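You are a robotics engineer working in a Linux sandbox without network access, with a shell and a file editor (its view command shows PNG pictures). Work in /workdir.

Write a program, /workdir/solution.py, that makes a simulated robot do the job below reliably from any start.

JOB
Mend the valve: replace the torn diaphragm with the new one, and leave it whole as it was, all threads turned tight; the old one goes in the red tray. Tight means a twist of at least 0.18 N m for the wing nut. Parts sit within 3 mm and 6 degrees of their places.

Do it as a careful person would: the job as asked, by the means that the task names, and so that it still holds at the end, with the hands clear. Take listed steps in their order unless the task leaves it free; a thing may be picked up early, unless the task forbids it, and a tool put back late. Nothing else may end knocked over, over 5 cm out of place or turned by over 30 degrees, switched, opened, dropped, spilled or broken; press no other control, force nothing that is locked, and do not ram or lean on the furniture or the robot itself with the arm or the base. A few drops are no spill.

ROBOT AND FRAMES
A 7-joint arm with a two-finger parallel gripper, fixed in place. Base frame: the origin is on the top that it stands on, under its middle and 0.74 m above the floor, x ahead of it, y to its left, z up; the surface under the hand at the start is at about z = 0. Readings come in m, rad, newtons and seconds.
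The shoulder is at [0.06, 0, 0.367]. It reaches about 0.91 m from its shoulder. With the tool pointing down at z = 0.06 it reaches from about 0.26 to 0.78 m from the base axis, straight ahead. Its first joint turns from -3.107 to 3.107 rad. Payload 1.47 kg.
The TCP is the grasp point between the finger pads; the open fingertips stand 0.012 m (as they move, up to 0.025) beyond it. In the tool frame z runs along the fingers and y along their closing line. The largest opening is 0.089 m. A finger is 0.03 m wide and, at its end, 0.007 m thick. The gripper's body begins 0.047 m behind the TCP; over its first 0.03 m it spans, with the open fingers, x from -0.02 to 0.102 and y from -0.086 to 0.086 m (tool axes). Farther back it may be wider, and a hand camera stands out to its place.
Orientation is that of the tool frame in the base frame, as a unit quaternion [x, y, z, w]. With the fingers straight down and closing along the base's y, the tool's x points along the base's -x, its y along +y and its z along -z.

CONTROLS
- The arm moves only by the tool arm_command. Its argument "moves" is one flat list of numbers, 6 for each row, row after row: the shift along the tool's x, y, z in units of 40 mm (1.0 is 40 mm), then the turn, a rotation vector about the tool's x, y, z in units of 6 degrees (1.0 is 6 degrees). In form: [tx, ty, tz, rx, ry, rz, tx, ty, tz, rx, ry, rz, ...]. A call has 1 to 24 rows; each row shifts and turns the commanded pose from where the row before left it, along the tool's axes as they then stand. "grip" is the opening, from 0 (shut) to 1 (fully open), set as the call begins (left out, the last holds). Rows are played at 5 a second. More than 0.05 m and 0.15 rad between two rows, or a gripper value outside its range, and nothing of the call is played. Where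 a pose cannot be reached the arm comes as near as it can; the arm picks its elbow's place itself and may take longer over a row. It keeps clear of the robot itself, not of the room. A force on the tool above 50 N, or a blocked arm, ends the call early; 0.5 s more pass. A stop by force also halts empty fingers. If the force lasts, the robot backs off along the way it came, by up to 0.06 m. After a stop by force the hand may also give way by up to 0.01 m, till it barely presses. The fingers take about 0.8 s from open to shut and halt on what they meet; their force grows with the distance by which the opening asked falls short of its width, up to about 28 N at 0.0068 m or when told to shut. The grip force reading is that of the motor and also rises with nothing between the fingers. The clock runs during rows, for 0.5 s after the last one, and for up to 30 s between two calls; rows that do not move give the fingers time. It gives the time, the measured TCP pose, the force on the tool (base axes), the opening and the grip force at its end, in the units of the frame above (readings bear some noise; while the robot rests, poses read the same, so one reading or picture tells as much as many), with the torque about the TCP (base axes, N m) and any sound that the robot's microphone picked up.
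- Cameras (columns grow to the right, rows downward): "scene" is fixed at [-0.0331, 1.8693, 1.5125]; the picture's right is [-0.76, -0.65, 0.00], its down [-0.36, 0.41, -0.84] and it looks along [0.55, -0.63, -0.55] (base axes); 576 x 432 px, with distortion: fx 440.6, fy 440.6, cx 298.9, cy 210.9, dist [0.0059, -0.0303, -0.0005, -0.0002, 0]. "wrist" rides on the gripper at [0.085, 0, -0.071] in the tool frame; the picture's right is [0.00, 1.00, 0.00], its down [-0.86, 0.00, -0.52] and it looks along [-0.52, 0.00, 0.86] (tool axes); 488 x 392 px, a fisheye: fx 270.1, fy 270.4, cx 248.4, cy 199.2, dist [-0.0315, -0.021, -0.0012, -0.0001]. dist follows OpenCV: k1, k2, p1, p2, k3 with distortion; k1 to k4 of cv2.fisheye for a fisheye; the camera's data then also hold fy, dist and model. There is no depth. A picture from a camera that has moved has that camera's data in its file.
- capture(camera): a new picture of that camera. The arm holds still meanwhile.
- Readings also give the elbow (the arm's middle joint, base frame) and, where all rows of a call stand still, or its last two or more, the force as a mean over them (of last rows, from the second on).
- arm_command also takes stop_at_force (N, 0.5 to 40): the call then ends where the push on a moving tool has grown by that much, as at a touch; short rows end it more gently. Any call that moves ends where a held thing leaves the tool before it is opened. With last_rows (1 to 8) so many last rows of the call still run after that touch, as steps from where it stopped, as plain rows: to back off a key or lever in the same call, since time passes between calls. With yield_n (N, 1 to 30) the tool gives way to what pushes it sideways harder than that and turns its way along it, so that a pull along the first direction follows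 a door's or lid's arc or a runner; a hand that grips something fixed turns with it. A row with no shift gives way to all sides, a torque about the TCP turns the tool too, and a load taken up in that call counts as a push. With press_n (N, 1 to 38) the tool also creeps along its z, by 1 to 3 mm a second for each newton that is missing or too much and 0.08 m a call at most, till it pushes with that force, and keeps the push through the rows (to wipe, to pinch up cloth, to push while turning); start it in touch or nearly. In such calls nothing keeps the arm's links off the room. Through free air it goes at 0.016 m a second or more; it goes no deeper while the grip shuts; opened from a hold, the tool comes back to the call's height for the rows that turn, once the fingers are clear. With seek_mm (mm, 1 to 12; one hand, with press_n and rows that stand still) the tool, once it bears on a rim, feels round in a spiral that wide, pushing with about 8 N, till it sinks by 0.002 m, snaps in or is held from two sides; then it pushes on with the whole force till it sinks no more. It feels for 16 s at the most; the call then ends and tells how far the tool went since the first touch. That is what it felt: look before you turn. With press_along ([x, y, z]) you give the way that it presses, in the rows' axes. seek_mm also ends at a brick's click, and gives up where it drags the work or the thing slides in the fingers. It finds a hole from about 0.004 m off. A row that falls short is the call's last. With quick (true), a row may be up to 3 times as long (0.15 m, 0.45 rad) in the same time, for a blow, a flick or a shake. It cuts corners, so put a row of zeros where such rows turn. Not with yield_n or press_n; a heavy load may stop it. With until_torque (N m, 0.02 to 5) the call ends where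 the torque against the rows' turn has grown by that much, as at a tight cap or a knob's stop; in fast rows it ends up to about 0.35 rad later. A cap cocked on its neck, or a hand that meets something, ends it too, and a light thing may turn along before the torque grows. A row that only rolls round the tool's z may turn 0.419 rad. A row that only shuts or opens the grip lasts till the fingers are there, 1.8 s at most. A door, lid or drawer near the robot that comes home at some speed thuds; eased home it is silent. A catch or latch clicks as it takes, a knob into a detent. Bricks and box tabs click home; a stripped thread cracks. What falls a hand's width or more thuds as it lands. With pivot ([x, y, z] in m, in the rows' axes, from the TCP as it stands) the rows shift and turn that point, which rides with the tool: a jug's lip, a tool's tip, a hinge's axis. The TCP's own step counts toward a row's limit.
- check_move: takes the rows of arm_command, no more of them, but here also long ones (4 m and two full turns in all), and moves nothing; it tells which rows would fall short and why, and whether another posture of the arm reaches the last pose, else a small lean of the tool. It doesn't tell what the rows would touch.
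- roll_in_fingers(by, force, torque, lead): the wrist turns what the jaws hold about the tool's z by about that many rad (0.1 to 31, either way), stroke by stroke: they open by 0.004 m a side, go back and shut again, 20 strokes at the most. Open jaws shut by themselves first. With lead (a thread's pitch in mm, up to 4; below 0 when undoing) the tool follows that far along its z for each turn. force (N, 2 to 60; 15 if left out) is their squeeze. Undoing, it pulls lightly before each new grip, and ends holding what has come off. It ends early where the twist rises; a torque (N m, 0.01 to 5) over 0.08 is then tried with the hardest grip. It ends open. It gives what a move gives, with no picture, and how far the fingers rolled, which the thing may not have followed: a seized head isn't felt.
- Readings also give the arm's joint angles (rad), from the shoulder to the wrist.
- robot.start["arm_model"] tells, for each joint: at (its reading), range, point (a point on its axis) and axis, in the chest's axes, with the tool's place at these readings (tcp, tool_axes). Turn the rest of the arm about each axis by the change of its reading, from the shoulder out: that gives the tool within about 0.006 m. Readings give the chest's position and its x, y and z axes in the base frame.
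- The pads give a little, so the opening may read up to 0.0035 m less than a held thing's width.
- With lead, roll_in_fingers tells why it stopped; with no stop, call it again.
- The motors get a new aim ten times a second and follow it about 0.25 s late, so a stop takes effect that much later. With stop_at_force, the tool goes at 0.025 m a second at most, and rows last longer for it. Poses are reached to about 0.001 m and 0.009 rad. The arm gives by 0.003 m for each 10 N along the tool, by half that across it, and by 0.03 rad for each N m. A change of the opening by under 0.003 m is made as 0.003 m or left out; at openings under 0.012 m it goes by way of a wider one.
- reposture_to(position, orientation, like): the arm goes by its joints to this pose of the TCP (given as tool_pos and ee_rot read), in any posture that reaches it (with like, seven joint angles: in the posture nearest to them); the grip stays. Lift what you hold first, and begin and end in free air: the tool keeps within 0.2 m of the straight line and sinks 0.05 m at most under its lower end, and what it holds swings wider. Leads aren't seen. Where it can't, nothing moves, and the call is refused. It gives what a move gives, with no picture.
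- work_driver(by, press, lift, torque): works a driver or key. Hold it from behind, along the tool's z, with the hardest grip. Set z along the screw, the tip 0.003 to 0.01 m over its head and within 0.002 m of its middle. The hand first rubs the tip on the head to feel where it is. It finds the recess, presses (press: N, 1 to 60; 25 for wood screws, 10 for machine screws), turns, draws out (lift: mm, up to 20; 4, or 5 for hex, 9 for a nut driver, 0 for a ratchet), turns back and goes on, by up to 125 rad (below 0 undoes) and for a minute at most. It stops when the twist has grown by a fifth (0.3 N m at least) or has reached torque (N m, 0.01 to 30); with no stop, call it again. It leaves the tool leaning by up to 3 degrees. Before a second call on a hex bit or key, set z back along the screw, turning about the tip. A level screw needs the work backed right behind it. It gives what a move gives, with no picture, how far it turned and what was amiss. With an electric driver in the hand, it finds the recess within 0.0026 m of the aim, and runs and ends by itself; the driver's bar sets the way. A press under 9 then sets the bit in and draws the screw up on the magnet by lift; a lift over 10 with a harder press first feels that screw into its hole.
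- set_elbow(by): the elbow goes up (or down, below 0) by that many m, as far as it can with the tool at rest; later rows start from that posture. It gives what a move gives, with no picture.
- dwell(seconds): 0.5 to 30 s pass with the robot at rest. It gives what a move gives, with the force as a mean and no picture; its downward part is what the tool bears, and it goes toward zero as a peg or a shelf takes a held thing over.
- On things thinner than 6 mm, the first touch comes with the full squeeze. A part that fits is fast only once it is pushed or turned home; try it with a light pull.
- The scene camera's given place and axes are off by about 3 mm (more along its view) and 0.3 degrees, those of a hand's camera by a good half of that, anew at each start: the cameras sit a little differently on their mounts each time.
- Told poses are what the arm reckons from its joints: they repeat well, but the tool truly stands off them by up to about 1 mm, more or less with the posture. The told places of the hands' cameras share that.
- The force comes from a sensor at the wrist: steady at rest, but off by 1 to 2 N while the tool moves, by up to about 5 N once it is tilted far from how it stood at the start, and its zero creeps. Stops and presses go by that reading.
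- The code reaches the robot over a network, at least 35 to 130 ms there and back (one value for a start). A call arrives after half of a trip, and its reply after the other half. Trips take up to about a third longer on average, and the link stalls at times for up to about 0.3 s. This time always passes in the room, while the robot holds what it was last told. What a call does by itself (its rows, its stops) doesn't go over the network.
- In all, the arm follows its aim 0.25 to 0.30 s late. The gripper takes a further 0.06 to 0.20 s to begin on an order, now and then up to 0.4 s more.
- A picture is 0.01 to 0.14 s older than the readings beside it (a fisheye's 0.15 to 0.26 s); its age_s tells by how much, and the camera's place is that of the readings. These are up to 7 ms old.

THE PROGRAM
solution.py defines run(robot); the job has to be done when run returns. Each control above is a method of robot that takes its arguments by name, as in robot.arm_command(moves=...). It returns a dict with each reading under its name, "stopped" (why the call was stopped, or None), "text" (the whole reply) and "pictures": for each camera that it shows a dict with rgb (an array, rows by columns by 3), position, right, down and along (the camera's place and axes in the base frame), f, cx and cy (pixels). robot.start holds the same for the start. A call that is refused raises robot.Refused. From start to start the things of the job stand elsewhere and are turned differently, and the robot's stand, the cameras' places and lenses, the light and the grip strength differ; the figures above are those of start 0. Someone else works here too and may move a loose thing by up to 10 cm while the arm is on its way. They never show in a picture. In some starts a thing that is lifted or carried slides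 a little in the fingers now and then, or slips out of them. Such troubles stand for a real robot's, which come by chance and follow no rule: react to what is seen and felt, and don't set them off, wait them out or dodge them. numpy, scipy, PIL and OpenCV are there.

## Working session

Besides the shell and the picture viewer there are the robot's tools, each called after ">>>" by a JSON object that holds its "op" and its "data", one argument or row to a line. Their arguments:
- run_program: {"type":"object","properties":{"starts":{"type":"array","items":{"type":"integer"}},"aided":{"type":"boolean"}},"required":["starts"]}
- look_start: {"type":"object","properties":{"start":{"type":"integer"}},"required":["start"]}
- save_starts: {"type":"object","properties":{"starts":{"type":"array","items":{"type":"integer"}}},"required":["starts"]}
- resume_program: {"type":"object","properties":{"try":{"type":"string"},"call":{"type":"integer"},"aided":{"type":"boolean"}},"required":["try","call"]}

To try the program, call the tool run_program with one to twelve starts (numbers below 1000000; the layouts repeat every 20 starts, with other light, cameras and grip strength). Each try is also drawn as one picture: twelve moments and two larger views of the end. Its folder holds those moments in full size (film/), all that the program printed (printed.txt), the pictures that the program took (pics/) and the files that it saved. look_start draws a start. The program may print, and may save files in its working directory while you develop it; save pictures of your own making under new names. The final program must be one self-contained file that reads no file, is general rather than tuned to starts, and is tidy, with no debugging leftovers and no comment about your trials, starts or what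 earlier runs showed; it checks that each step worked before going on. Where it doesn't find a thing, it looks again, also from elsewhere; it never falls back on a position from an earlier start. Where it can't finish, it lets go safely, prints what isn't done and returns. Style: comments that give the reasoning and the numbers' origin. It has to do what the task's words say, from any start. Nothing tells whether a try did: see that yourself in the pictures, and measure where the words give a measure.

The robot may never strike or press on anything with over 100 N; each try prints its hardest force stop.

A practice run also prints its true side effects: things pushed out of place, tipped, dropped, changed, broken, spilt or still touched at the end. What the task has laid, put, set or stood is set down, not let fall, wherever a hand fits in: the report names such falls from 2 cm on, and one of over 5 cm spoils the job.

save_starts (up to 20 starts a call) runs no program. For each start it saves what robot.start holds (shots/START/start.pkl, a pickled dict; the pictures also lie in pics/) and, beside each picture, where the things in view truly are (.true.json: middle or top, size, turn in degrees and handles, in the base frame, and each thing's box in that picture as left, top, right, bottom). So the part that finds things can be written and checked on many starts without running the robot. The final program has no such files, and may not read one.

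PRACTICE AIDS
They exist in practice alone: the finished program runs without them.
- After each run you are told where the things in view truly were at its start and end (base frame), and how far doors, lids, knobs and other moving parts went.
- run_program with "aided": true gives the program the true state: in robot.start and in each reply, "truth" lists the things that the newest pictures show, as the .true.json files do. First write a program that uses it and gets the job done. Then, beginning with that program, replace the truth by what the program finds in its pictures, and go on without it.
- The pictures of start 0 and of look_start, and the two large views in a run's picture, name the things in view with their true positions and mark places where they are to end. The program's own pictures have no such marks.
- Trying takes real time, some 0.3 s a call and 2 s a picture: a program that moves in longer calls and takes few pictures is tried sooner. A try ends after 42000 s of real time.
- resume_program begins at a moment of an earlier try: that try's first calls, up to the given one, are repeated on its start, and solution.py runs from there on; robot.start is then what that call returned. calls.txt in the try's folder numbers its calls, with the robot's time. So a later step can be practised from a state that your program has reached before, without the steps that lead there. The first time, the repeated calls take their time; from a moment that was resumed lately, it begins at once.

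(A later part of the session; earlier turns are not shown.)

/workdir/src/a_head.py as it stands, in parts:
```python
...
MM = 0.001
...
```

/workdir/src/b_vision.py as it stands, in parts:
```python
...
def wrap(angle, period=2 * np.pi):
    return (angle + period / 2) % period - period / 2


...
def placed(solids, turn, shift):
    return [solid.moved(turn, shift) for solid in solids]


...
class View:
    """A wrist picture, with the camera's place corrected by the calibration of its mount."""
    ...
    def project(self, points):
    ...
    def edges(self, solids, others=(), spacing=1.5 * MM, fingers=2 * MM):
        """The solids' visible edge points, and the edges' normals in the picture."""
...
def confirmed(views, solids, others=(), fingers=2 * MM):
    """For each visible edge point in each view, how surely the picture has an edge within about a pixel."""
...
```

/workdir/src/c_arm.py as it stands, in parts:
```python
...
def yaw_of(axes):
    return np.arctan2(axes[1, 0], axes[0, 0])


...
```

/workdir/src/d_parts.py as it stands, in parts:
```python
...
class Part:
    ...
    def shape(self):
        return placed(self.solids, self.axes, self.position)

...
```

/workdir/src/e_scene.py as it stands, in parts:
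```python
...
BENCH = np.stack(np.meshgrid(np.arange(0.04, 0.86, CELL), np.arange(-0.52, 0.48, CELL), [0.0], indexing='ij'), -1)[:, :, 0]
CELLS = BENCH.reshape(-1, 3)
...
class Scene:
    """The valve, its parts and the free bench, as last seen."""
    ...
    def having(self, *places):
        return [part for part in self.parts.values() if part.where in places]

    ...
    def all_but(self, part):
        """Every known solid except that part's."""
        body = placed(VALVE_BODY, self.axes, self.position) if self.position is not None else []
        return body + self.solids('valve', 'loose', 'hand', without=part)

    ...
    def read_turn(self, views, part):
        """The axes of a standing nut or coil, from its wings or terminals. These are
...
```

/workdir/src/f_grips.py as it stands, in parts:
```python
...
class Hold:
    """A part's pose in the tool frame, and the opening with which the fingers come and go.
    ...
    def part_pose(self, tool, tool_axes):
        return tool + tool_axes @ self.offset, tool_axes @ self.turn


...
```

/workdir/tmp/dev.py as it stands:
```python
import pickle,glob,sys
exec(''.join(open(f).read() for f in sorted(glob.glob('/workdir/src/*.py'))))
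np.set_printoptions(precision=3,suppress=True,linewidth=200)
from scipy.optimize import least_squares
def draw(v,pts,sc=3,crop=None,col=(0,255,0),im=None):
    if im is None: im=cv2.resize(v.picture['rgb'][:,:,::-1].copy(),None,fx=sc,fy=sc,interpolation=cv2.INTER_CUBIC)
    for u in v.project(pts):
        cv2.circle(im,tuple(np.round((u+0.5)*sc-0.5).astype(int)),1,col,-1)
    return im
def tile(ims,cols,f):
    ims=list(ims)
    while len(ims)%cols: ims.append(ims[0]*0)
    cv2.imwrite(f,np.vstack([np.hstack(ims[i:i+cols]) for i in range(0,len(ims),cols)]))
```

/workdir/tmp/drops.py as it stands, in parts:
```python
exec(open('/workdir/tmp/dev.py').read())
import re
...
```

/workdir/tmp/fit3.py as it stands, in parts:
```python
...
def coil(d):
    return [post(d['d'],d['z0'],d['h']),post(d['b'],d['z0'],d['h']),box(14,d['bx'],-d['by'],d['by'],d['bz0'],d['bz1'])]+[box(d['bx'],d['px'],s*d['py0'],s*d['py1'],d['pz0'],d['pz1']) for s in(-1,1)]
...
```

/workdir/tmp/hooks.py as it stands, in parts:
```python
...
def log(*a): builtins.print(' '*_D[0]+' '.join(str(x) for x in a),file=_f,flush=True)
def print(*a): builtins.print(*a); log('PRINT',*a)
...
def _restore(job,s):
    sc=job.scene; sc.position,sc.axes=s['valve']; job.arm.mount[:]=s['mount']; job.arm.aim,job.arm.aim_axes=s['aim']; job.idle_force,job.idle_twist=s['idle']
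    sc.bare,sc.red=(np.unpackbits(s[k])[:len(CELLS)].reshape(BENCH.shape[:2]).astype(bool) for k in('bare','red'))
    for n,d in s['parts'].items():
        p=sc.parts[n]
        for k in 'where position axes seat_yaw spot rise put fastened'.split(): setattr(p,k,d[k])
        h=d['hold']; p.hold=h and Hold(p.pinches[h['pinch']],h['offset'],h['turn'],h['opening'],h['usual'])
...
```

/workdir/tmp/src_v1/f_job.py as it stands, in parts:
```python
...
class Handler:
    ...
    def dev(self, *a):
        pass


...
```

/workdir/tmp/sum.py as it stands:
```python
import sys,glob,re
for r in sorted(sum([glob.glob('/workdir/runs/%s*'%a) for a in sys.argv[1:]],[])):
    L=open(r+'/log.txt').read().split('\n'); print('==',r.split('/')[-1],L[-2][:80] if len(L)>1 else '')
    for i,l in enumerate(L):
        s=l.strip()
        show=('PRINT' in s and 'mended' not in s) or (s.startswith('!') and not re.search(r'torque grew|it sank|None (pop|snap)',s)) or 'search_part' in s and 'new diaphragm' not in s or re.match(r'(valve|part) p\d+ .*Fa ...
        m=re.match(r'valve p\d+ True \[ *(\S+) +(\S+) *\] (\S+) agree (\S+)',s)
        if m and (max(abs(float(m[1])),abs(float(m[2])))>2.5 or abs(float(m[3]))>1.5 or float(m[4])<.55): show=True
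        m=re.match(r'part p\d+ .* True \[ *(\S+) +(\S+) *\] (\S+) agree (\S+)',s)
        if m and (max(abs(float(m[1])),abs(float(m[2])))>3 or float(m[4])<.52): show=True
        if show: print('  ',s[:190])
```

```bash
cd /workdir; python3 tmp/sum.py 024
```

```text
== 024_start0 END cpu 103
   ! c39 75.0 stopped in row 10: the held thing left the tool; the commanded pose is now the measured one
   PRINT Setback: the coil has slipped out of the fingers.
   c49 p14 search_part(coil:lost) -> True at [546.8 -26.8  74.2] tilt 0 TRUE-est [-0.2  0.2  0.8] tilt 0/0 yaw 0 cpu 35.8
   ! c239 543.8 stopped in row 14: the held thing left the tool; the commanded pose is now the measured one
   PRINT Setback: the bracket has slipped out of the fingers.
   c249 p24 search_part(bracket:lost) -> False at [497.5 115.2  35.2] tilt 0 TRUE-est [  6.5 -17.2 -35. ] tilt 0/0 yaw -4
   c249 p24 search_part(bracket:lost) -> True at [504.9  97.8   0. ] tilt 0 TRUE-est [-0.9  0.2  0.2] tilt 0/0 yaw 1 cpu 28.6
   part p38 new diaphragm False [0. 0.] 0.0 agree 0.03 TRUE-est [-28.9  10.7   0.4] tilt 0/0 yaw 177
   PRINT Setback: the new diaphragm is not where it was.
   hold pinch 0 offset [12.  -0.  31.2] opening 35 righting -10
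== 024_start14 END cpu 32
   ! c265 570.2 stopped in row 11: the force on the tool passed its limit at 50 N (the readings are from after the stop); the commanded pose is now the measured one
   hold pinch 0 offset [12.5 -0.  30.5] opening 35 righting -28
   part p31 new diaphragm True [-0.  -3.7] 0.0 agree 0.80 TRUE-est [0.9 0.3 0.4] tilt 0/0 yaw 161
   valve p56 True [-2.3  1.4] -0.75 agree 0.43
== 024_start18 END cpu 1059
   hold pinch 0 offset [12.5 -0.  30.5] opening 35 righting -28
   PRINT Setback: the bracket has shifted in the fingers.
   part p47 bracket False [0. 0.] 0.0 agree 0.10 TRUE-est [-29.    0.7  13.2] tilt 120/0 yaw -92
   c416 p50 search_part(bracket:lost) -> False at [500.  -11.7   0. ] tilt 0 TRUE-est [-29.    0.7  13.2] tilt 120/0 yaw -92
   c416 p50 search_part(bracket:lost) -> False at [500.  -11.7   0. ] tilt 0 TRUE-est [-29.    0.7  13.2] tilt 120/0 yaw -92 cpu 27.4
   c423 p53 search_part(bracket:lost) -> False at [500.  -11.7   0. ] tilt 0 TRUE-est [-29.    0.7  13.2] tilt 120/0 yaw -92
   c423 p53 search_part(bracket:lost) -> False at [500.  -11.7   0. ] tilt 0 TRUE-est [-29.    0.7  13.2] tilt 120/0 yaw -92 cpu 31.2
   c430 p56 search_part(bracket:lost) -> False at [500.  -11.7   0. ] tilt 0 TRUE-est [-29.    0.7  13.2] tilt 120/0 yaw -92
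   c430 p56 search_part(bracket:lost) -> False at [500.  -11.7   0. ] tilt 0 TRUE-est [-29.    0.7  13.2] tilt 120/0 yaw -92 cpu 21.2
   c437 p59 search_part(bracket:lost) -> False at [500.  -11.7   0. ] tilt 0 TRUE-est [-29.    0.7  13.2] tilt 120/0 yaw -92
   c437 p59 search_part(bracket:lost) -> False at [500.  -11.7   0. ] tilt 0 TRUE-est [-29.    0.7  13.2] tilt 120/0 yaw -92 cpu 25.0
   c444 p62 search_part(bracket:lost) -> False at [500.  -11.7   0. ] tilt 0 TRUE-est [-29.    0.7  13.2] tilt 120/0 yaw -92
   c444 p62 search_part(bracket:lost) -> False at [500.  -11.7   0. ] tilt 0 TRUE-est [-29.    0.7  13.2] tilt 120/0 yaw -92 cpu 24.9
   c451 p65 search_part(bracket:lost) -> False at [500.  -11.7   0. ] tilt 0 TRUE-est [-29.    0.7  13.2] tilt 120/0 yaw -92
   c451 p65 search_part(bracket:lost) -> False at [500.  -11.7   0. ] tilt 0 TRUE-est [-29.    0.7  13.2] tilt 120/0 yaw -92 cpu 35.8
   c458 p68 search_part(bracket:lost) -> False at [500.  -11.7   0. ] tilt 0 TRUE-est [-29.    0.7  13.2] tilt 120/0 yaw -92
   c458 p68 search_part(bracket:lost) -> False at [500.  -11.7   0. ] tilt 0 TRUE-est [-29.    0.7  13.2] tilt 120/0 yaw -92 cpu 29.1
   c465 p71 search_part(bracket:lost) -> False at [500.  -11.7   0. ] tilt 0 TRUE-est [-29.    0.7  13.2] tilt 120/0 yaw -92
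   c465 p71 search_part(bracket:lost) -> False at [500.  -11.7   0. ] tilt 0 TRUE-est [-29.    0.7  13.2] tilt 120/0 yaw -92 cpu 32.0
   c472 p74 search_part(bracket:lost) -> False at [500.  -11.7   0. ] tilt 0 TRUE-est [-29.    0.7  13.2] tilt 120/0 yaw -92
   c472 p74 search_part(bracket:lost) -> False at [500.  -11.7   0. ] tilt 0 TRUE-est [-29.    0.7  13.2] tilt 120/0 yaw -92 cpu 32.6
   c479 p77 search_part(bracket:lost) -> False at [500.  -11.7   0. ] tilt 0 TRUE-est [-29.    0.7  13.2] tilt 120/0 yaw -92
   c479 p77 search_part(bracket:lost) -> False at [500.  -11.7   0. ] tilt 0 TRUE-est [-29.    0.7  13.2] tilt 120/0 yaw -92 cpu 24.0
   c486 p80 search_part(bracket:lost) -> False at [500.  -11.7   0. ] tilt 0 TRUE-est [-29.    0.7  13.2] tilt 120/0 yaw -92
   c486 p80 search_part(bracket:lost) -> False at [500.  -11.7   0. ] tilt 0 TRUE-est [-29.    0.7  13.2] tilt 120/0 yaw -92 cpu 26.5
   c493 p83 search_part(bracket:lost) -> False at [500.  -11.7   0. ] tilt 0 TRUE-est [-29.    0.7  13.2] tilt 120/0 yaw -92
   c493 p83 search_part(bracket:lost) -> False at [500.  -11.7   0. ] tilt 0 TRUE-est [-29.    0.7  13.2] tilt 120/0 yaw -92 cpu 25.2
   c500 p86 search_part(bracket:lost) -> False at [500.  -11.7   0. ] tilt 0 TRUE-est [-29.    0.7  13.2] tilt 120/0 yaw -92
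   c500 p86 search_part(bracket:lost) -> True at [ 153.7 -254.7   14.8] tilt 90 TRUE-est [317.3 240.9   1.2] tilt 120/90 yaw -92 cpu 24.8
   PRINT Setback: the hand cannot get at the bracket.
   c510 p89 search_part(bracket:lost) -> False at [ 153.7 -254.7   14.8] tilt 90 TRUE-est [317.3 240.9   1.2] tilt 120/90 yaw -92
   c510 p89 search_part(bracket:lost) -> False at [ 153.7 -254.7   14.8] tilt 90 TRUE-est [317.3 240.9   1.2] tilt 120/90 yaw -92 cpu 30.8
   c517 p92 search_part(bracket:lost) -> False at [ 153.7 -254.7   14.8] tilt 90 TRUE-est [317.3 240.9   1.2] tilt 120/90 yaw -92
   c517 p92 search_part(bracket:lost) -> False at [ 153.7 -254.7   14.8] tilt 90 TRUE-est [317.3 240.9   1.2] tilt 120/90 yaw -92 cpu 29.5
   c524 p95 search_part(bracket:lost) -> False at [ 153.7 -254.7   14.8] tilt 90 TRUE-est [317.3 240.9   1.2] tilt 120/90 yaw -92
   c524 p95 search_part(bracket:lost) -> False at [ 153.7 -254.7   14.8] tilt 90 TRUE-est [317.3 240.9   1.2] tilt 120/90 yaw -92 cpu 30.5
   c531 p98 search_part(bracket:lost) -> False at [ 153.7 -254.7   14.8] tilt 90 TRUE-est [317.3 240.9   1.2] tilt 120/90 yaw -92
   c531 p98 search_part(bracket:lost) -> True at [ 322.8 -458.1    0.1] tilt 0 TRUE-est [148.2 447.1  13.1] tilt 120/0 yaw -93 cpu 33.2
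   part p99 bracket False [0. 0.] 0.0 agree 0.12 TRUE-est [148.2 447.1  13.1] tilt 120/0 yaw -93
   PRINT Setback: the bracket is not where it was.
   c544 p102 search_part(bracket:lost) -> False at [ 322.8 -458.1    0.1] tilt 0 TRUE-est [148.2 447.1  13.1] tilt 120/0 yaw -93
   c544 p102 search_part(bracket:lost) -> True at [ 305.8 -472.8   13.7] tilt 90 TRUE-est [165.  464.6   2.3] tilt 120/90 yaw -96 cpu 31.2
   PRINT Setback: the hand cannot get at the bracket.
   c555 p105 search_part(bracket:lost) -> False at [ 305.8 -472.8   13.7] tilt 90 TRUE-est [165.  464.6   2.3] tilt 120/90 yaw -96
   c555 p105 search_part(bracket:lost) -> True at [ 306.7 -473.1   12.9] tilt 90 TRUE-est [164.1 464.9   3.1] tilt 120/90 yaw -96 cpu 31.0
   PRINT Setback: the hand cannot get at the bracket.
   c565 p108 search_part(bracket:lost) -> False at [ 306.7 -473.1   12.9] tilt 90 TRUE-est [164.1 464.9   3.1] tilt 120/90 yaw -96
   c565 p108 search_part(bracket:lost) -> True at [ 307.2 -473.1   12.8] tilt 90 TRUE-est [163.7 464.9   3.2] tilt 120/90 yaw -96 cpu 25.7
   PRINT Setback: the hand cannot get at the bracket.
   c575 p111 search_part(bracket:lost) -> False at [ 307.2 -473.1   12.8] tilt 90 TRUE-est [163.7 464.9   3.2] tilt 120/90 yaw -96
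   c575 p111 search_part(bracket:lost) -> True at [ 307.  -478.7   13.1] tilt 90 TRUE-est [164.2 464.9   2.9] tilt 120/90 yaw -96 cpu 29.3
   PRINT Setback: the hand cannot get at the bracket.
   c585 p114 search_part(bracket:lost) -> False at [ 307.  -478.7   13.1] tilt 90 TRUE-est [164.2 464.9   2.9] tilt 120/90 yaw -96
   c585 p114 search_part(bracket:lost) -> False at [ 307.  -478.7   13.1] tilt 90 TRUE-est [164.2 464.9   2.9] tilt 120/90 yaw -96 cpu 27.9
   c592 p117 search_part(bracket:lost) -> False at [ 307.  -478.7   13.1] tilt 90 TRUE-est [164.2 464.9   2.9] tilt 120/90 yaw -96
   c592 p117 search_part(bracket:lost) -> False at [ 307.  -478.7   13.1] tilt 90 TRUE-est [164.2 464.9   2.9] tilt 120/90 yaw -96 cpu 30.5
   c599 p120 search_part(bracket:lost) -> False at [ 307.  -478.7   13.1] tilt 90 TRUE-est [164.2 464.9   2.9] tilt 120/90 yaw -96
   c599 p120 search_part(bracket:lost) -> False at [ 307.  -478.7   13.1] tilt 90 TRUE-est [164.2 464.9   2.9] tilt 120/90 yaw -96 cpu 31.1
   c606 p123 search_part(bracket:lost) -> False at [ 307.  -478.7   13.1] tilt 90 TRUE-est [164.2 464.9   2.9] tilt 120/90 yaw -96
   c606 p123 search_part(bracket:lost) -> False at [ 307.  -478.7   13.1] tilt 90 TRUE-est [164.2 464.9   2.9] tilt 120/90 yaw -96 cpu 22.9
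   c613 p126 search_part(bracket:lost) -> False at [ 307.  -478.7   13.1] tilt 90 TRUE-est [164.2 464.9   2.9] tilt 120/90 yaw -96
   c613 p126 search_part(bracket:lost) -> False at [ 307.  -478.7   13.1] tilt 90 TRUE-est [164.2 464.9   2.9] tilt 120/90 yaw -96 cpu 24.2
   c620 p129 search_part(bracket:lost) -> False at [ 307.  -478.7   13.1] tilt 90 TRUE-est [164.2 464.9   2.9] tilt 120/90 yaw -96
   c620 p129 search_part(bracket:lost) -> False at [ 307.  -478.7   13.1] tilt 90 TRUE-est [164.2 464.9   2.9] tilt 120/90 yaw -96 cpu 25.7
   c627 p132 search_part(bracket:lost) -> False at [ 307.  -478.7   13.1] tilt 90 TRUE-est [164.2 464.9   2.9] tilt 120/90 yaw -96
   c627 p132 search_part(bracket:lost) -> False at [ 307.  -478.7   13.1] tilt 90 TRUE-est [164.2 464.9   2.9] tilt 120/90 yaw -96 cpu 26.3
   PRINT Setback: the bracket is not to be seen.
   c637 p135 search_part(bracket:lost) -> False at [ 307.  -478.7   13.1] tilt 90 TRUE-est [164.2 464.9   2.9] tilt 120/90 yaw -96
   c637 p135 search_part(bracket:lost) -> True at [ 307.6 -478.9   13.5] tilt 90 TRUE-est [163.6 465.1   2.5] tilt 120/90 yaw -96 cpu 28.2
   PRINT Setback: the hand cannot get at the bracket.
   c648 p138 search_part(bracket:lost) -> False at [ 307.6 -478.9   13.5] tilt 90 TRUE-est [163.6 465.1   2.5] tilt 120/90 yaw -96
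   c648 p138 search_part(bracket:lost) -> False at [ 307.6 -478.9   13.5] tilt 90 TRUE-est [163.6 465.1   2.5] tilt 120/90 yaw -96 cpu 24.1
   c655 p141 search_part(bracket:lost) -> False at [ 307.6 -478.9   13.5] tilt 90 TRUE-est [163.6 465.1   2.5] tilt 120/90 yaw -96
   c655 p141 search_part(bracket:lost) -> False at [ 307.6 -478.9   13.5] tilt 90 TRUE-est [163.6 465.1   2.5] tilt 120/90 yaw -96 cpu 28.5
   c662 p144 search_part(bracket:lost) -> False at [ 307.6 -478.9   13.5] tilt 90 TRUE-est [163.6 465.1   2.5] tilt 120/90 yaw -96
   c662 p144 search_part(bracket:lost) -> False at [ 307.6 -478.9   13.5] tilt 90 TRUE-est [163.6 465.1   2.5] tilt 120/90 yaw -96 cpu 25.8
   c669 p147 search_part(bracket:lost) -> False at [ 307.6 -478.9   13.5] tilt 90 TRUE-est [163.6 465.1   2.5] tilt 120/90 yaw -96
   c669 p147 search_part(bracket:lost) -> False at [ 307.6 -478.9   13.5] tilt 90 TRUE-est [163.6 465.1   2.5] tilt 120/90 yaw -96 cpu 23.2
   c676 p150 search_part(bracket:lost) -> False at [ 307.6 -478.9   13.5] tilt 90 TRUE-est [163.6 465.1   2.5] tilt 120/90 yaw -96
   c676 p150 search_part(bracket:lost) -> False at [ 307.6 -478.9   13.5] tilt 90 TRUE-est [163.6 465.1   2.5] tilt 120/90 yaw -96 cpu 31.4
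   c683 p153 search_part(bracket:lost) -> False at [ 307.6 -478.9   13.5] tilt 90 TRUE-est [163.6 465.1   2.5] tilt 120/90 yaw -96
   c683 p153 search_part(bracket:lost) -> False at [ 307.6 -478.9   13.5] tilt 90 TRUE-est [163.6 465.1   2.5] tilt 120/90 yaw -96 cpu 27.7
   c690 p156 search_part(bracket:lost) -> False at [ 307.6 -478.9   13.5] tilt 90 TRUE-est [163.6 465.1   2.5] tilt 120/90 yaw -96
   c690 p156 search_part(bracket:lost) -> False at [ 307.6 -478.9   13.5] tilt 90 TRUE-est [163.6 465.1   2.5] tilt 120/90 yaw -96 cpu 27.6
   PRINT Setback: the bracket is not to be seen.
   PRINT Stopped: the bracket cannot be brought to the valve.
   PRINT Not done: the bracket is not in its place; the second wing nut is not in its place; the first wing nut is not in its place; the coil is not in its place; the cap is not in its place.
== 024_start2 END cpu 34
   ! c201 444.3 stopped in row 17: the held thing left the tool; the commanded pose is now the measured one
   PRINT Setback: the second wing nut has shifted in the fingers.
   part p16 second wing nut True [-6.  -4.8] 5.4 agree 0.56 TRUE-est [ 0.3 -0.9  0. ] tilt 0/0 yaw -165
   hold pinch 0 offset [ 7.5 -0.  31.2] opening 35 righting -10
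   part p48 second wing nut True [ 0.5 -0.2] -0.0 agree 0.51 TRUE-est [-0.2 -0.7  0. ] tilt 0/0 yaw -165
   part p49 second wing nut True [-0.5  0. ] 1.1 agree 0.46 TRUE-est [ 0.3 -0.8  0. ] tilt 0/0 yaw -166
== 024_start4 END cpu 39
   part p25 torn diaphragm True [-2.  -3.3] 0.0 agree 0.75 TRUE-est [-0.   0.5 -0. ] tilt 0/0 yaw 1
   hold pinch 0 offset [ 1.5 -0.  31.2] opening 35 righting -10
   c613 p58 check_seat(coil:valve) ->  loose TRUE-est [-0.5  2.1  0. ] tilt 0/0 yaw 1
== 024_start7 END cpu 53
   part p25 torn diaphragm True [-9.8 -5.3] 0.0 agree 0.75 TRUE-est [ 0.2  0.2 -0. ] tilt 0/0 yaw 5
   hold pinch 0 offset [-15.9  -0.   29. ] opening 35 righting 40
   PRINT Setback: the bonnet does not go into its place.
   c653 p62 check_seat(coil:valve) ->  loose TRUE-est [1.4 0.5 0. ] tilt 0/0 yaw 0
```

```bash
cd /workdir; grep -n "fit(new diaphragm" runs/024_start18/log.txt; awk '/fit\(new diaphragm/,/find_part\(bracket/' runs/024_start18/log.txt | cut -c1-210 | head -60
```

```text
141:655s c313 > fit(new diaphragm:hand)
655s c313 > fit(new diaphragm:hand)
 valve p34 True [-0.4  0.1] -0.00 agree 0.71
 c323 p34 insert(new diaphragm:hand) ->  p [ 361.  -140.5   77.7] yaw -76 lean 0 F [ 0.2 -0.5  0.3] Mz -0.01 gap 8.0 
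 c326 p34 let_go(new diaphragm:hand) ->  p [ 361.7 -141.1  119.9] yaw -76 lean -0 F [-0.1 -0.1  0.2] Mz -0.01 gap 36.8 
 valve p35 True [ 0.4 -0.6] -0.05 agree 0.75
 c328 p35 check_seat(new diaphragm:valve) ->  valve TRUE-est [-1.3 -0.2  0.4] tilt 0/0 yaw -27 
676s c328 > pick_up(plunger:loose)
 part p36 plunger True [0.2 0.1] 0.0 agree 0.84 TRUE-est [-0.5 -0.4  0. ] tilt 0/0 yaw -0
 c337 p36 approach(plunger:lost) ->  p [605.9 -46.9  40.1] yaw -0 lean 0 F [ 0.3 -0.6  0.1] Mz -0.01 gap 30.0 
 part p37 plunger True [-0.2 -0. ] 0.0 agree 0.86 TRUE-est [-0.3 -0.4  0. ] tilt 0/0 yaw -0
 c339 p37 close_on(plunger:lost) ->  p [605.8 -47.   40. ] yaw -0 lean -0 F [ 0.5 -0.7  0.2] Mz -0.01 gap 8.0 
 c341 p37 lift(plunger:lost) ->  p [605.9 -47.5  52. ] yaw -0 lean -0 F [ 0.3 -0.2  0. ] Mz -0.02 gap 8.0 
695s c341 > fit(plunger:hand)
 valve p38 True [-0.2  0.2] 0.07 agree 0.76
 c350 p38 insert(plunger:hand) ->  p [ 361.4 -140.6   93.4] yaw -76 lean -0 F [-0.1  0.1  1.3] Mz -0.01 gap 8.0 
 c353 p38 let_go(plunger:hand) ->  p [ 360.2 -139.7  135.9] yaw -76 lean 0 F [ 0.1 -0.4 -0.1] Mz -0.02 gap 29.5 
 valve p39 True [ 0.4 -0.1] 0.03 agree 0.78
 c355 p39 check_seat(plunger:valve) ->  valve TRUE-est [-1.5 -0.2  0. ] tilt 0/0 yaw -6 
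715s c355 > pick_up(bonnet:loose)
 part p40 bonnet True [-0.4 -0.3] 0.0 agree 0.75 TRUE-est [-0.1 -0.3  0.4] tilt 0/0 yaw 0
 c364 p40 approach(bonnet:lost) ->  p [443.4 104.3  66.4] yaw 15 lean -0 F [-0.2 -0.3 -0.2] Mz -0.01 gap 36.8 
 part p41 bonnet True [0.2 0.4] 0.0 agree 0.77 TRUE-est [-0.3 -0.7  0.4] tilt 0/0 yaw 0
 c366 p41 close_on(bonnet:lost) ->  p [444.3 103.8  66.7] yaw 15 lean 0 F [-0.1 -0.3  0. ] Mz -0.02 gap 14.8 
 c368 p41 lift(bonnet:lost) ->  p [444.2 103.8  79.2] yaw 15 lean 0 F [ 0.  -0.6 -0.2] Mz -0.01 gap 14.8 
734s c368 > fit(bonnet:hand)
 valve p42 True [0.2 0. ] 0.07 agree 0.78
 c378 p42 insert(bonnet:hand) ->  p [ 361.5 -139.8  111.8] yaw -76 lean -0 F [-0.1 -0.3  0.5] Mz -0.01 gap 14.8 
 c381 p42 let_go(bonnet:hand) ->  p [ 360.1 -139.1  153.5] yaw -76 lean -0 F [ 0.5 -0.1 -0.2] Mz -0.01 gap 36.8 
 valve p43 True [-0.3 -0.1] 0.01 agree 0.76
 c383 p43 check_seat(bonnet:valve) ->  valve TRUE-est [-1.4  0.8  0.4] tilt 0/0 yaw -0 
758s c383 > pick_up(bracket:loose)
 part p44 bracket True [ 0.2 -0.6] 0.0 agree 0.93 TRUE-est [-0.6 -0.   0.2] tilt 0/0 yaw 0
 c388 p44 approach(bracket:lost) ->  p [500.9 -11.8  25.6] yaw -1 lean -0 F [-0.2 -0.3  0.1] Mz 0.00 gap 56.0 
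 part p45 bracket True [-0.2  0.3] -0.0 agree 0.90 TRUE-est [-0.5 -0.3  0.2] tilt 0/0 yaw 0
 c390 p45 close_on(bracket:lost) ->  p [500.7 -11.9  25.6] yaw -1 lean -0 F [ 0.  -0.1  0.1] Mz -0.01 gap 34.0 
 c392 p45 lift(bracket:lost) ->  p [500.9 -12.   37.5] yaw -1 lean -0 F [ 0.1 -0.2 -0.6] Mz -0.01 gap 34.0 
773s c392 > fit(bracket:hand)
 valve p46 True [-0.1 -0.6] -0.07 agree 0.79
 c401 X insert(bracket:hand) the bracket has shifted in the fingers | p [ 361.3 -140.8  133.2] yaw 14 lean 0 F [ 0.  -0.1  0.4] Mz -0.01 gap 14.8 q [-0.9 -0.   0.5  2.7  0.   0.4 -0.7]
c401 X fit(bracket:hand) the bracket has shifted in the fingers | p [ 361.3 -140.8  133.2] yaw 14 lean 0 F [ 0.  -0.1  0.4] Mz -0.01 gap 14.8 q [-0.9 -0.   0.5  2.7  0.   0.4 -0.7]
PRINT Setback: the bracket has shifted in the fingers.
786s c401 > get_clear()
789s c403 > set_down(bracket:hand, bench)
 c409 p46 let_go(bracket:hand) ->  p [498.8 -10.2  91.2] yaw -1 lean -0 F [0.  0.1 0.1] Mz -0.01 gap 56.0 
 part p47 bracket False [0. 0.] 0.0 agree 0.10 TRUE-est [-29.    0.7  13.2] tilt 120/0 yaw -92
799s c410 > find_part(bracket:lost)
```

```bash
cd /workdir && awk '/fit\(bonnet/,/pick_up\(bracket/' runs/024_start7/log.txt | cut -c1-210 | head -50; echo; grep -B8 -A8 "c265" runs/024_start14/log.txt | cut -c1-210 | head -40
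```

```text
727s c360 > fit(bonnet:hand)
 valve p42 True [ 0.3 -0.1] -0.02 agree 0.76
 c371 p42 press() ->  p [355.5 -63.9 117.4] yaw -30 lean -0 F [0.  0.6 8. ] Mz -0.01 gap 14.7 
 c372 p42 press() ->  p [354.1 -61.6 117.4] yaw -30 lean 2 F [-0.8 -3.8  6.7] Mz 0.02 gap 14.7 
 c374 p42 press() ->  p [354.5 -62.8 117. ] yaw -30 lean 1 F [-0.5 -0.7  8. ] Mz 0.01 gap 14.7 
 ! c375 771.9 stopped in row 2: it sank and bears again, or is held from two sides; the commanded pose is now the measured one 
 c375 p42 press() ->  p [355.3 -65.4 117.2] yaw -29 lean 1 F [-0.3  0.7  0. ] Mz 0.00 gap 14.5 
 c377 p42 press() ->  p [355.5 -65.4 117.1] yaw -30 lean 1 F [-1.5  1.8  8.9] Mz -0.02 gap 14.5 
 c378 p42 press() ->  p [353.3 -65.2 116.8] yaw -26 lean 2 F [5.1 2.5 4.2] Mz -0.05 gap 14.5 
 c378 X insert(bonnet:hand) the bonnet does not go into its place | p [353.3 -65.2 116.8] yaw -26 lean 2 F [5.1 2.5 4.2] Mz -0.05 gap 14.5 q [-2.4 -0.7  1.9  2.5 -2.  -0.7  2.2]
c378 X fit(bonnet:hand) the bonnet does not go into its place | p [353.3 -65.2 116.8] yaw -26 lean 2 F [5.1 2.5 4.2] Mz -0.05 gap 14.5 q [-2.4 -0.7  1.9  2.5 -2.  -0.7  2.2]
PRINT Setback: the bonnet does not go into its place.
791s c378 > get_clear()
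794s c380 > set_down(bonnet:hand, bench)
 c387 p42 let_go(bonnet:hand) ->  p [448.1 176.4 114.3] yaw 24 lean -0 F [ 0.4  0.7 -0.2] Mz -0.01 gap 36.3 
 part p43 bonnet True [-1.1  0.1] 0.0 agree 0.82 TRUE-est [-0.1  0.3  0.4] tilt 0/0 yaw -12
808s c388 > pick_up(bonnet:loose)
 part p44 bonnet True [-0.1 -0. ] 0.0 agree 0.77 TRUE-est [-0.   0.3  0.4] tilt 0/0 yaw -12
 c393 p44 approach(bonnet:lost) ->  p [447.3 175.5  66.3] yaw 30 lean 0 F [0.5 0.5 0. ] Mz -0.01 gap 36.3 
 part p45 bonnet True [ 0.3 -0.1] 0.0 agree 0.81 TRUE-est [-0.4  0.4  0.4] tilt 0/0 yaw -12
 c395 p45 close_on(bonnet:lost) ->  p [447.4 175.6  66.4] yaw 30 lean 0 F [0.5 0.7 0. ] Mz -0.01 gap 14.5 
 c397 p45 lift(bonnet:lost) ->  p [447.4 175.5  78.8] yaw 30 lean 0 F [ 0.4  0.8 -0.4] Mz 0.00 gap 14.5 
820s c397 > fit(bonnet:hand)
 valve p46 True [-0.2 -0.1] 0.14 agree 0.78
 c408 p46 press() ->  p [355.2 -63.5 128.8] yaw -31 lean 0 F [-0.5  0.5  3. ] Mz -0.01 gap 14.5 
 ! c409 854.5 stopped in row 2: it sank and bears again, or is held from two sides; the commanded pose is now the measured one 
 c409 p46 press() ->  p [349.9 -63.2 115.9] yaw -30 lean 1 F [0.6 0.6 1. ] Mz 0.01 gap 14.5 
 c411 p46 press() ->  p [350.  -63.5 115.8] yaw -30 lean 1 F [-0.9  1.1  6.5] Mz -0.01 gap 14.5 
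 ! c412 865.9 stopped in row 2: it sank and bears again, or is held from two sides; the commanded pose is now the measured one 
 c412 p46 press() ->  p [355.9 -63.6 111.3] yaw -31 lean 0 F [0.4 0.5 0.6] Mz -0.01 gap 14.5 
 c412 p46 insert(bonnet:hand) ->  p [355.9 -63.6 111.3] yaw -31 lean 0 F [0.4 0.5 0.6] Mz -0.01 gap 14.5 
 c415 p46 let_go(bonnet:hand) ->  p [356.2 -63.4 153.4] yaw -31 lean 0 F [0.4 0.5 0. ] Mz 0.00 gap 36.3 
 valve p47 True [-0.2 -0. ] -0.15 agree 0.76
 c417 p47 check_seat(bonnet:valve) ->  valve TRUE-est [ 1.6 -0.4  0.4] tilt 0/0 yaw -24 
871s c417 > pick_up(bracket:loose)

 part p22 plunger True [0.9 0. ] 0.0 agree 0.85 TRUE-est [-0.4  0.5  0. ] tilt 0/0 yaw -0
543s c253 > take_from_valve(torn diaphragm:valve)
 valve p23 True [-0.1 -0.5] 0.07 agree 0.69
 c257 p23 approach(torn diaphragm:valve) ->  p [ 354.4 -155.    77.5] yaw 40 lean -0 F [-0.4 -0.7  0.3] Mz 0.00 gap 36.7 
 c258 p23 close_on(torn diaphragm:valve) ->  p [ 354.3 -155.1   77.7] yaw 40 lean 0 F [-0.4 -0.6  1.1] Mz -0.01 gap 8.3 
 c260 p23 lift(torn diaphragm:valve) ->  p [ 355.  -154.9   89.1] yaw 40 lean 0 F [-0.1 -0.6 -0.2] Mz 0.00 gap 7.9 
557s c260 > discard(torn diaphragm:hand)
 562s c262 > set_down(torn diaphragm:hand, tray)
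  ! c265 570.2 stopped in row 11: the force on the tool passed its limit at 50 N (the readings are from after the stop); the commanded pose is now the measured one 
  c268 p24 let_go(torn diaphragm:hand) ->  p [ 172.9 -235.4   79. ] yaw -65 lean 0 F [-0.2 -0.6  0.2] Mz -0.01 gap 37.1 
  part p25 torn diaphragm True [-2.6 -2.3] 0.0 agree 0.72 TRUE-est [-0.3  0.5 -0. ] tilt 0/0 yaw -0
574s c269 > find_part(new diaphragm:lost)
 c271 p25 reposture() ->  p [ 211.6 -315.1  339.9] yaw -64 lean 0 F [-0.2 -1.   0.3] Mz 0.00 gap 37.1 
 c277 p28 search_part(new diaphragm:lost) -> True at [ 176.5 -126.4    4. ] tilt 0 TRUE-est [ 0.5 -0.6  0.4] tilt 0/0 yaw 165 
595s c277 > pick_up(new diaphragm:loose)
 part p29 new diaphragm True [-0.7  0.9] 0.0 agree 0.75 TRUE-est [ 1.2 -1.5  0.4] tilt 0/0 yaw 165
 hold pinch 0 offset [12.5 -0.  30.5] opening 35 righting -28
```

```bash
cd /workdir && cat > tmp/st.py <<'EOF'
exec(open('/workdir/tmp/dev.py').read())
import re
def load(r,n):
    d=pickle.load(open(f'/workdir/runs/{r}/p{n:03d}.pkl','rb')); d['view']=View(d['pic'],d['gap'],d['mount']); return d
def scene_from(s):
    sc=Scene(); sc.position,sc.axes=s['valve']
    sc.bare,sc.red=(np.unpackbits(s[k])[:len(CELLS)].reshape(BENCH.shape[:2]).astype(bool) for k in('bare','red'))
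    for n,d in s['parts'].items():
        p=sc.parts[n]
        for k in 'where position axes seat_yaw spot rise put fastened'.split(): setattr(p,k,d[k])
        h=d['hold']; p.hold=h and Hold(p.pinches[h['pinch']],h['offset'],h['turn'],h['opening'],h['usual'])
    return sc
def crop(v,m,half,S=250,shape=None,txt='',others=()):
    dist=np.linalg.norm(m-v.eye); u=v.project(m); r=half*MM/dist*270
    M=np.array([[S/2/r,0,S/2-u[0]*S/2/r],[0,S/2/r,S/2-u[1]*S/2/r]])
    im=cv2.warpAffine((255*(v.picture['rgb'][:,:,::-1]/255.)**0.75).astype(np.uint8),M,(S,S),flags=cv2.INTER_CUBIC)
    if shape is not None:
        for q in v.project(v.edges(shape,others,spacing=1.5*MM)[0]): cv2.circle(im,tuple(np.round(M@[*q,1]).astype(int)),1,(0,255,0),-1)
    cv2.putText(im,txt,(2,12),0,.4,(255,255,255)); return im
EOF
cat > tmp/t11.py <<'EOF'
exec(open('/workdir/tmp/st.py').read())
ims=[]
for r in sorted(glob.glob('runs/02[1-9]_*')):
    for l in open(r+'/log.txt'):
        m=re.search(r'p(\d+) check_seat\(coil.*',l)
        if not m: continue
        n=int(m[1]); rr=r.split('/')[-1]; ds=[load(rr,k) for k in (n-1,n)]; sc=scene_from(ds[1]); P=sc.parts['coil']; vs=[d['view'] for d in ds]
        f=lambda vs: np.degrees(wrap(yaw_of(sc.read_turn(vs,P))-yaw_of(P.axes)))
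        print(rr,'%.1f %.1f both %.1f'%(f(vs[:1]),f(vs[1:]),f(vs)),'side',[round(np.degrees(wrap(yaw_of(v.tool_axes)-yaw_of(P.axes)))) for v in vs],l.strip()[-50:])
        if 'loose' in l or len(ims)<4: ims+=[crop(v,P.middle,35,300,P.shape,rr,sc.all_but(P)) for v in vs]
tile(ims,4,'tmp/a.png')
EOF
python3 tmp/t11.py
```

```text
021_start1 -0.4 -18.4 both -0.4 side [180, -90] ->  valve TRUE-est [ 0.4 -0.4  0. ] tilt 0/0 yaw 0
024_start0 -2.0 -0.5 both -2.0 side [0, -90] ) ->  valve TRUE-est [0.9 0.1 0. ] tilt 0/0 yaw -1
024_start14 -2.0 -0.5 both -2.0 side [-1, -91] ) ->  valve TRUE-est [0.1 0.1 0. ] tilt 0/0 yaw -2
024_start2 -20.9 0.1 both -1.4 side [180, -90] >  valve TRUE-est [ 0.1 -0.1  0. ] tilt 0/0 yaw -0
024_start4 -6.1 -6.1 both -7.6 side [0, -90] ->  loose TRUE-est [-0.5  2.1  0. ] tilt 0/0 yaw 1
024_start4 -0.2 1.3 both -0.2 side [0, -90] ->  valve TRUE-est [-0.1  2.7  0. ] tilt 0/0 yaw 0
024_start7 4.8 6.3 both 4.8 side [-180, -90] e) ->  loose TRUE-est [1.4 0.5 0. ] tilt 0/0 yaw 0
024_start7 0.3 1.8 both 1.8 side [180, -90] ->  valve TRUE-est [-0.1  0.2  0. ] tilt 0/0 yaw 1
```

View /workdir/tmp/a.png

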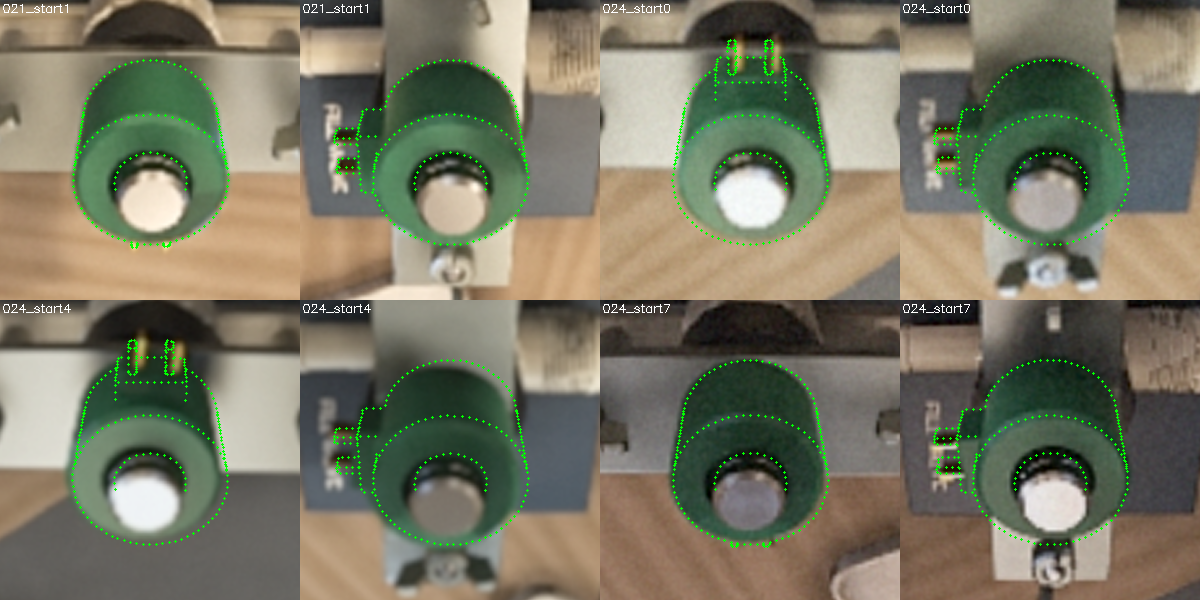

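```bash
cd /workdir && awk '/fit\(new diaphragm/,/fit\(bonnet/' runs/024_start7/log.txt | cut -c1-170 | head -24; cat > tmp/show.py <<'EOF'
exec(open('/workdir/tmp/st.py').read())
# show.py run part half n1 n2 ...   (part 'valve' = centre of the valve at z=.06)
r,name,half=sys.argv[1],sys.argv[2],float(sys.argv[3]); ims=[]
for n in map(int,sys.argv[4:]):
    d=load(r,n); sc=scene_from(d)
    if name=='valve': m=sc.position+[0,0,.06]; shape=None
    elif name[0] in '0123456789': m=np.array(eval(name))*MM; shape=None
    else: P=[p for k,p in sc.parts.items() if name.strip('-') in k][0]; m=P.middle; shape=None if name[-1]=='-' else P.shape
    ims.append(crop(d['view'],m,half,320,shape,'p%d'%n))
tile(ims,min(4,len(ims)),'/workdir/tmp/a.png')
EOF
python3 tmp/show.py 024_start7 valve 35 36 37 38 41 42 46 47; grep -c . runs/024_start14/log.txt; grep "valve p" runs/024_start14/log.txt | tr -s ' ' | cut -c7- | tr '\n' ';'
```

```text
665s c316 > fit(new diaphragm:hand)
 valve p34 True [-0.4 -0.3] 0.07 agree 0.66
 c321 p34 insert(new diaphragm:hand) ->  p [354.6 -64.4  77.9] yaw -31 lean -0 F [0.5 0.2 0.1] Mz 0.00 gap 7.6 
 c324 p34 let_go(new diaphragm:hand) ->  p [354.5 -64.9 119.9] yaw -31 lean -0 F [ 0.5  0.3 -0.1] Mz -0.01 gap 36.7 
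 valve p35 True [0.2 0.7] -0.04 agree 0.71
 c326 p35 check_seat(new diaphragm:valve) ->  valve TRUE-est [0.7 0.2 0.4] tilt 0/0 yaw 18 
680s c326 > pick_up(plunger:loose)
 part p36 plunger True [-0.1  0.3] 0.0 agree 0.91 TRUE-est [-0.4 -0.3  0. ] tilt 0/0 yaw 0
 c331 p36 approach(plunger:lost) ->  p [ 476.7 -144.9   40.2] yaw -15 lean 0 F [0.4 0.3 0.2] Mz 0.00 gap 30.0 
 part p37 plunger True [0.7 0. ] 0.0 agree 0.68 TRUE-est [-1.1 -0.3  0. ] tilt 0/0 yaw 0
 c333 p37 close_on(plunger:lost) ->  p [ 476.8 -144.7   40. ] yaw -15 lean 0 F [0.4 0.3 0. ] Mz 0.00 gap 8.0 
 c335 p37 lift(plunger:lost) ->  p [ 476.9 -144.9   52.5] yaw -15 lean 0 F [ 0.3  0.  -0.1] Mz 0.00 gap 8.0 
693s c335 > fit(plunger:hand)
 valve p38 True [ 0.1 -0.4] 0.02 agree 0.72
 c344 p38 insert(plunger:hand) ->  p [354.4 -63.4  94.9] yaw -31 lean 0 F [0.2 0.3 0.4] Mz 0.00 gap 8.0 
 c347 p38 let_go(plunger:hand) ->  p [353.6 -64.3 136.7] yaw -31 lean -0 F [-0.3  0.4 -0.2] Mz 0.00 gap 29.6 
 valve p39 True [0.  0.1] 0.07 agree 0.74
 c349 p39 check_seat(plunger:valve) ->  valve TRUE-est [-0.4 -0.5  0. ] tilt 0/0 yaw -4 
710s c349 > pick_up(bonnet:loose)
 part p40 bonnet True [0.3 0.3] 0.0 agree 0.79 TRUE-est [-0.3 -0.3  0.4] tilt 0/0 yaw -0
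 c356 p40 approach(bonnet:lost) ->  p [448.4 176.2  67.3] yaw 30 lean -0 F [0.  0.5 0.2] Mz -0.01 gap 36.7 
 part p41 bonnet True [ 0.1 -0.2] 0.0 agree 0.80 TRUE-est [-0.4 -0.2  0.4] tilt 0/0 yaw -0
 c358 p41 close_on(bonnet:lost) ->  p [448.5 176.4  67.1] yaw 30 lean -0 F [0.2 0.4 0.6] Mz 0.00 gap 14.7 
 c360 p41 lift(bonnet:lost) ->  p [448.4 176.5  79.7] yaw 30 lean -0 F [0.1 0.3 0. ] Mz 0.00 gap 14.7 
310
 p9 True [-0.7 -0.4] -0.03 agree 0.71; p11 True [ 0.3 -0.2] 0.10 agree 0.69; p13 True [0.3 0.8] -0.16 agree 0.79; p15 True [-0.9 0.8] 0.35 agree 0.79; p17 True [-0.5 0. ] -0.55 agree 0.73; p19 True [-0.1 -1.5] 0.13 agree 0.74; p21 True [0.1 0.5] 0.02 agree 0.71; p23 True [-0.1 -0.5] 0.07 agree 0.69; p34 True [-0.1 0.1] -0.06 agree 0.64; p35 True [0.3 0.1] 0.04 agree 0.70; p38 True [-0.2 0.1] 0.07 agree 0.70; p39 True [-0. 0.] -0.04 agree 0.70; p42 True [0.1 0.2] 0.00 agree 0.70; p43 True [-0. -0.3] 0.09 agree 0.71; p46 True [0.3 1.1] -0.47 agree 0.74; p47 True [-0.4 -0. ] 0.05 agree 0.73; p50 True [-0.1 -1.1] 0.26 agree 0.66; p53 True [ 0.8 -0.6] 0.93 agree 0.64; p56 True [-2.3 1.4] -0.75 agree 0.43; p57 True [-2.1 0.6] 1.26 agree 0.72; p61 True [-0.1 -0.1] 0.02 agree 0.71; p62 True [0.4 0.8] -0.07 agree 0.70; p63 True [-0.3 -0.4] -0.11 agree 0.70;
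```

View /workdir/tmp/a.png

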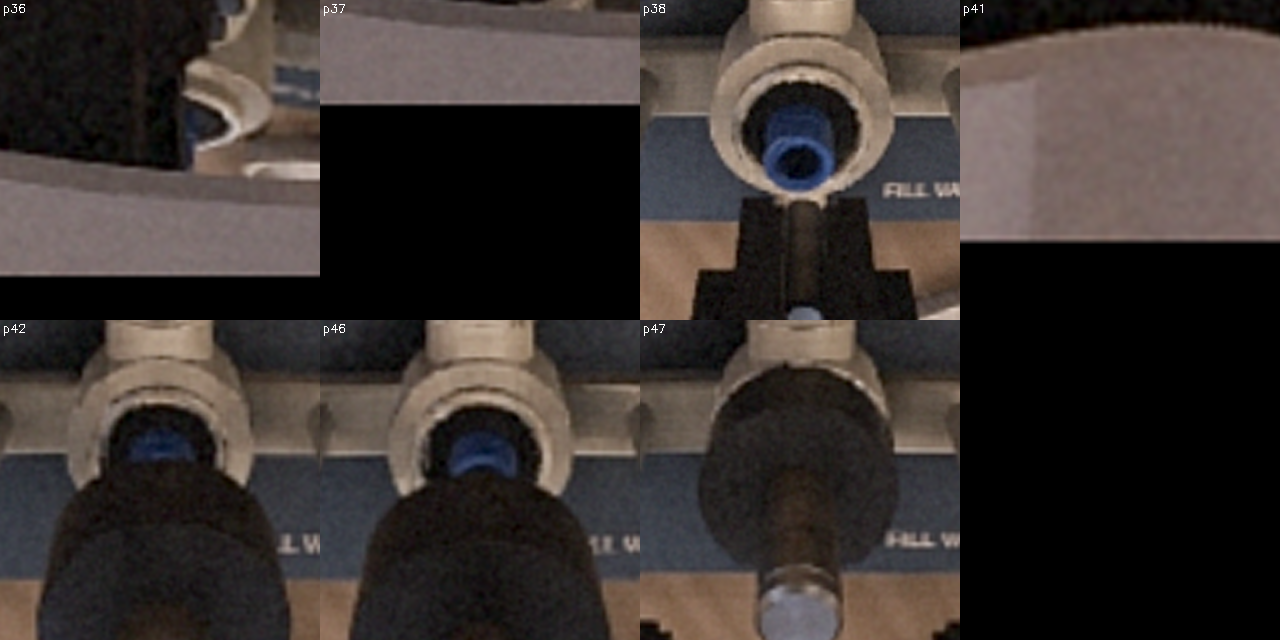

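```bash
cd /workdir; cat > tmp/t12.py <<'EOF'
exec(open('/workdir/tmp/st.py').read())
import collections
res=collections.defaultdict(list); ims=[]
for r in sorted(glob.glob('runs/02[14]_*')):
    rr=r.split('/')[-1]
    for f in sorted(glob.glob(r+'/p*.pkl')):
        n=int(f[-7:-4]); d=pickle.load(open(f,'rb'))
        if 'insert' not in d['where']: continue
        d=load(rr,n); sc=scene_from(d); v=d['view']; P=sc.having('hand')[0]
        p,a=P.hold.part_pose(v.tool,v.tool_axes); o=sc.all_but(P)
        zs=np.arange(-4,14,0.5); ag=[(confirmed([v],placed(P.solids,a,p+z*MM*v.tool_axes[:,2]),o,fingers=0.5*MM)-.3).sum() for z in zs]
        k=np.argmax(ag); far=max(g for z,g in zip(zs,ag) if abs(z-zs[k])>2)
        res[P.name].append('%s %.1f(%.0f/%.0f)'%(rr[9:],zs[k],ag[k],far))
        if rr=='024_start2' or (rr=='024_start7' and P.name=='bonnet'): ims.append(crop(v,p+a[:,2]*P.height/2,45 if P.radius>.02 else 25,260,placed(P.solids,a,p),rr+' p%d'%n))
for k,x in res.items(): print(k,'|',' '.join(x))
tile(ims,5,'tmp/a.png')
EOF
python3 tmp/t12.py; for p in cap coil "first wing nut" "second wing nut" bracket bonnet plunger "torn diaphragm" "new diaphragm"; do echo -n "$p: "; grep -h -A1 "> set_down($p" runs/02[14]_*/log.txt | grep let_go | sed 's/.*p \[//; s/\].*//' | awk '{printf "%.1f ",$3-42}'; echo; done
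```

```text
new diaphragm | 0 -2.5(9/3) 1 13.5(9/9) 0 1.0(8/6) 14 1.0(7/7) 18 13.5(9/5) 2 2.0(6/6) 4 -1.0(6/3) 7 1.0(3/1)
plunger | 0 -1.0(12/8) 1 -2.0(11/4) 0 -1.0(12/2) 14 -1.0(11/4) 18 0.0(11/1) 2 -0.5(11/5) 4 -1.0(11/2) 7 -2.0(8/6)
bonnet | 0 -1.5(72/42) 1 0.0(73/42) 0 -1.0(63/30) 14 -0.5(58/32) 18 0.0(67/41) 2 0.0(57/31) 4 -0.5(55/23) 7 6.0(57/31) 7 0.0(59/33)
bracket | 1 -0.5(85/36) 0 0.0(98/21) 14 0.0(96/15) 18 0.5(106/22) 2 0.5(88/33) 4 -0.5(98/10) 7 0.5(95/37)
second wing nut | 1 1.0(52/34) 0 0.0(41/19) 14 0.0(52/37) 2 0.5(8/2) 4 0.0(45/28) 7 1.0(38/31)
first wing nut | 1 -0.5(52/37) 0 0.0(38/22) 14 -0.5(49/36) 2 0.5(47/29) 4 0.5(45/27) 7 0.0(19/12)
coil | 1 -0.5(82/33) 0 -0.5(40/15) 14 0.0(75/39) 2 0.0(73/28) 4 0.0(36/3) 4 0.0(51/14) 7 1.0(56/20) 7 0.0(55/21)
cap | 1 0.0(25/13) 0 -1.0(20/8) 14 0.0(24/7) 2 0.0(25/12) 4 -0.5(21/4) 7 0.5(23/12)
cap: 26.8 26.4 26.9 26.1 26.1 26.3 25.7 26.4 
coil: 43.1 42.0 42.8 43.1 42.3 42.7 43.5 43.7 
first wing nut: 26.9 26.7 26.4 27.0 26.7 26.9 26.6 25.1 
second wing nut: 27.5 26.5 27.2 26.8 26.7 41.5 24.9 26.5 
bracket: 24.7 24.9 25.7 25.4 25.5 49.2 25.4 26.8 25.4 
bonnet: 66.6 66.6 66.3 67.6 66.6 66.7 66.1 66.7 72.3 
plunger: 39.3 39.4 40.2 39.6 40.0 39.9 39.7 39.4 
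torn diaphragm: 38.1 37.8 36.7 37.4 37.3 36.9 36.1 
new diaphragm: 28.6 31.7 29.3 28.7 31.6 30.6 
```

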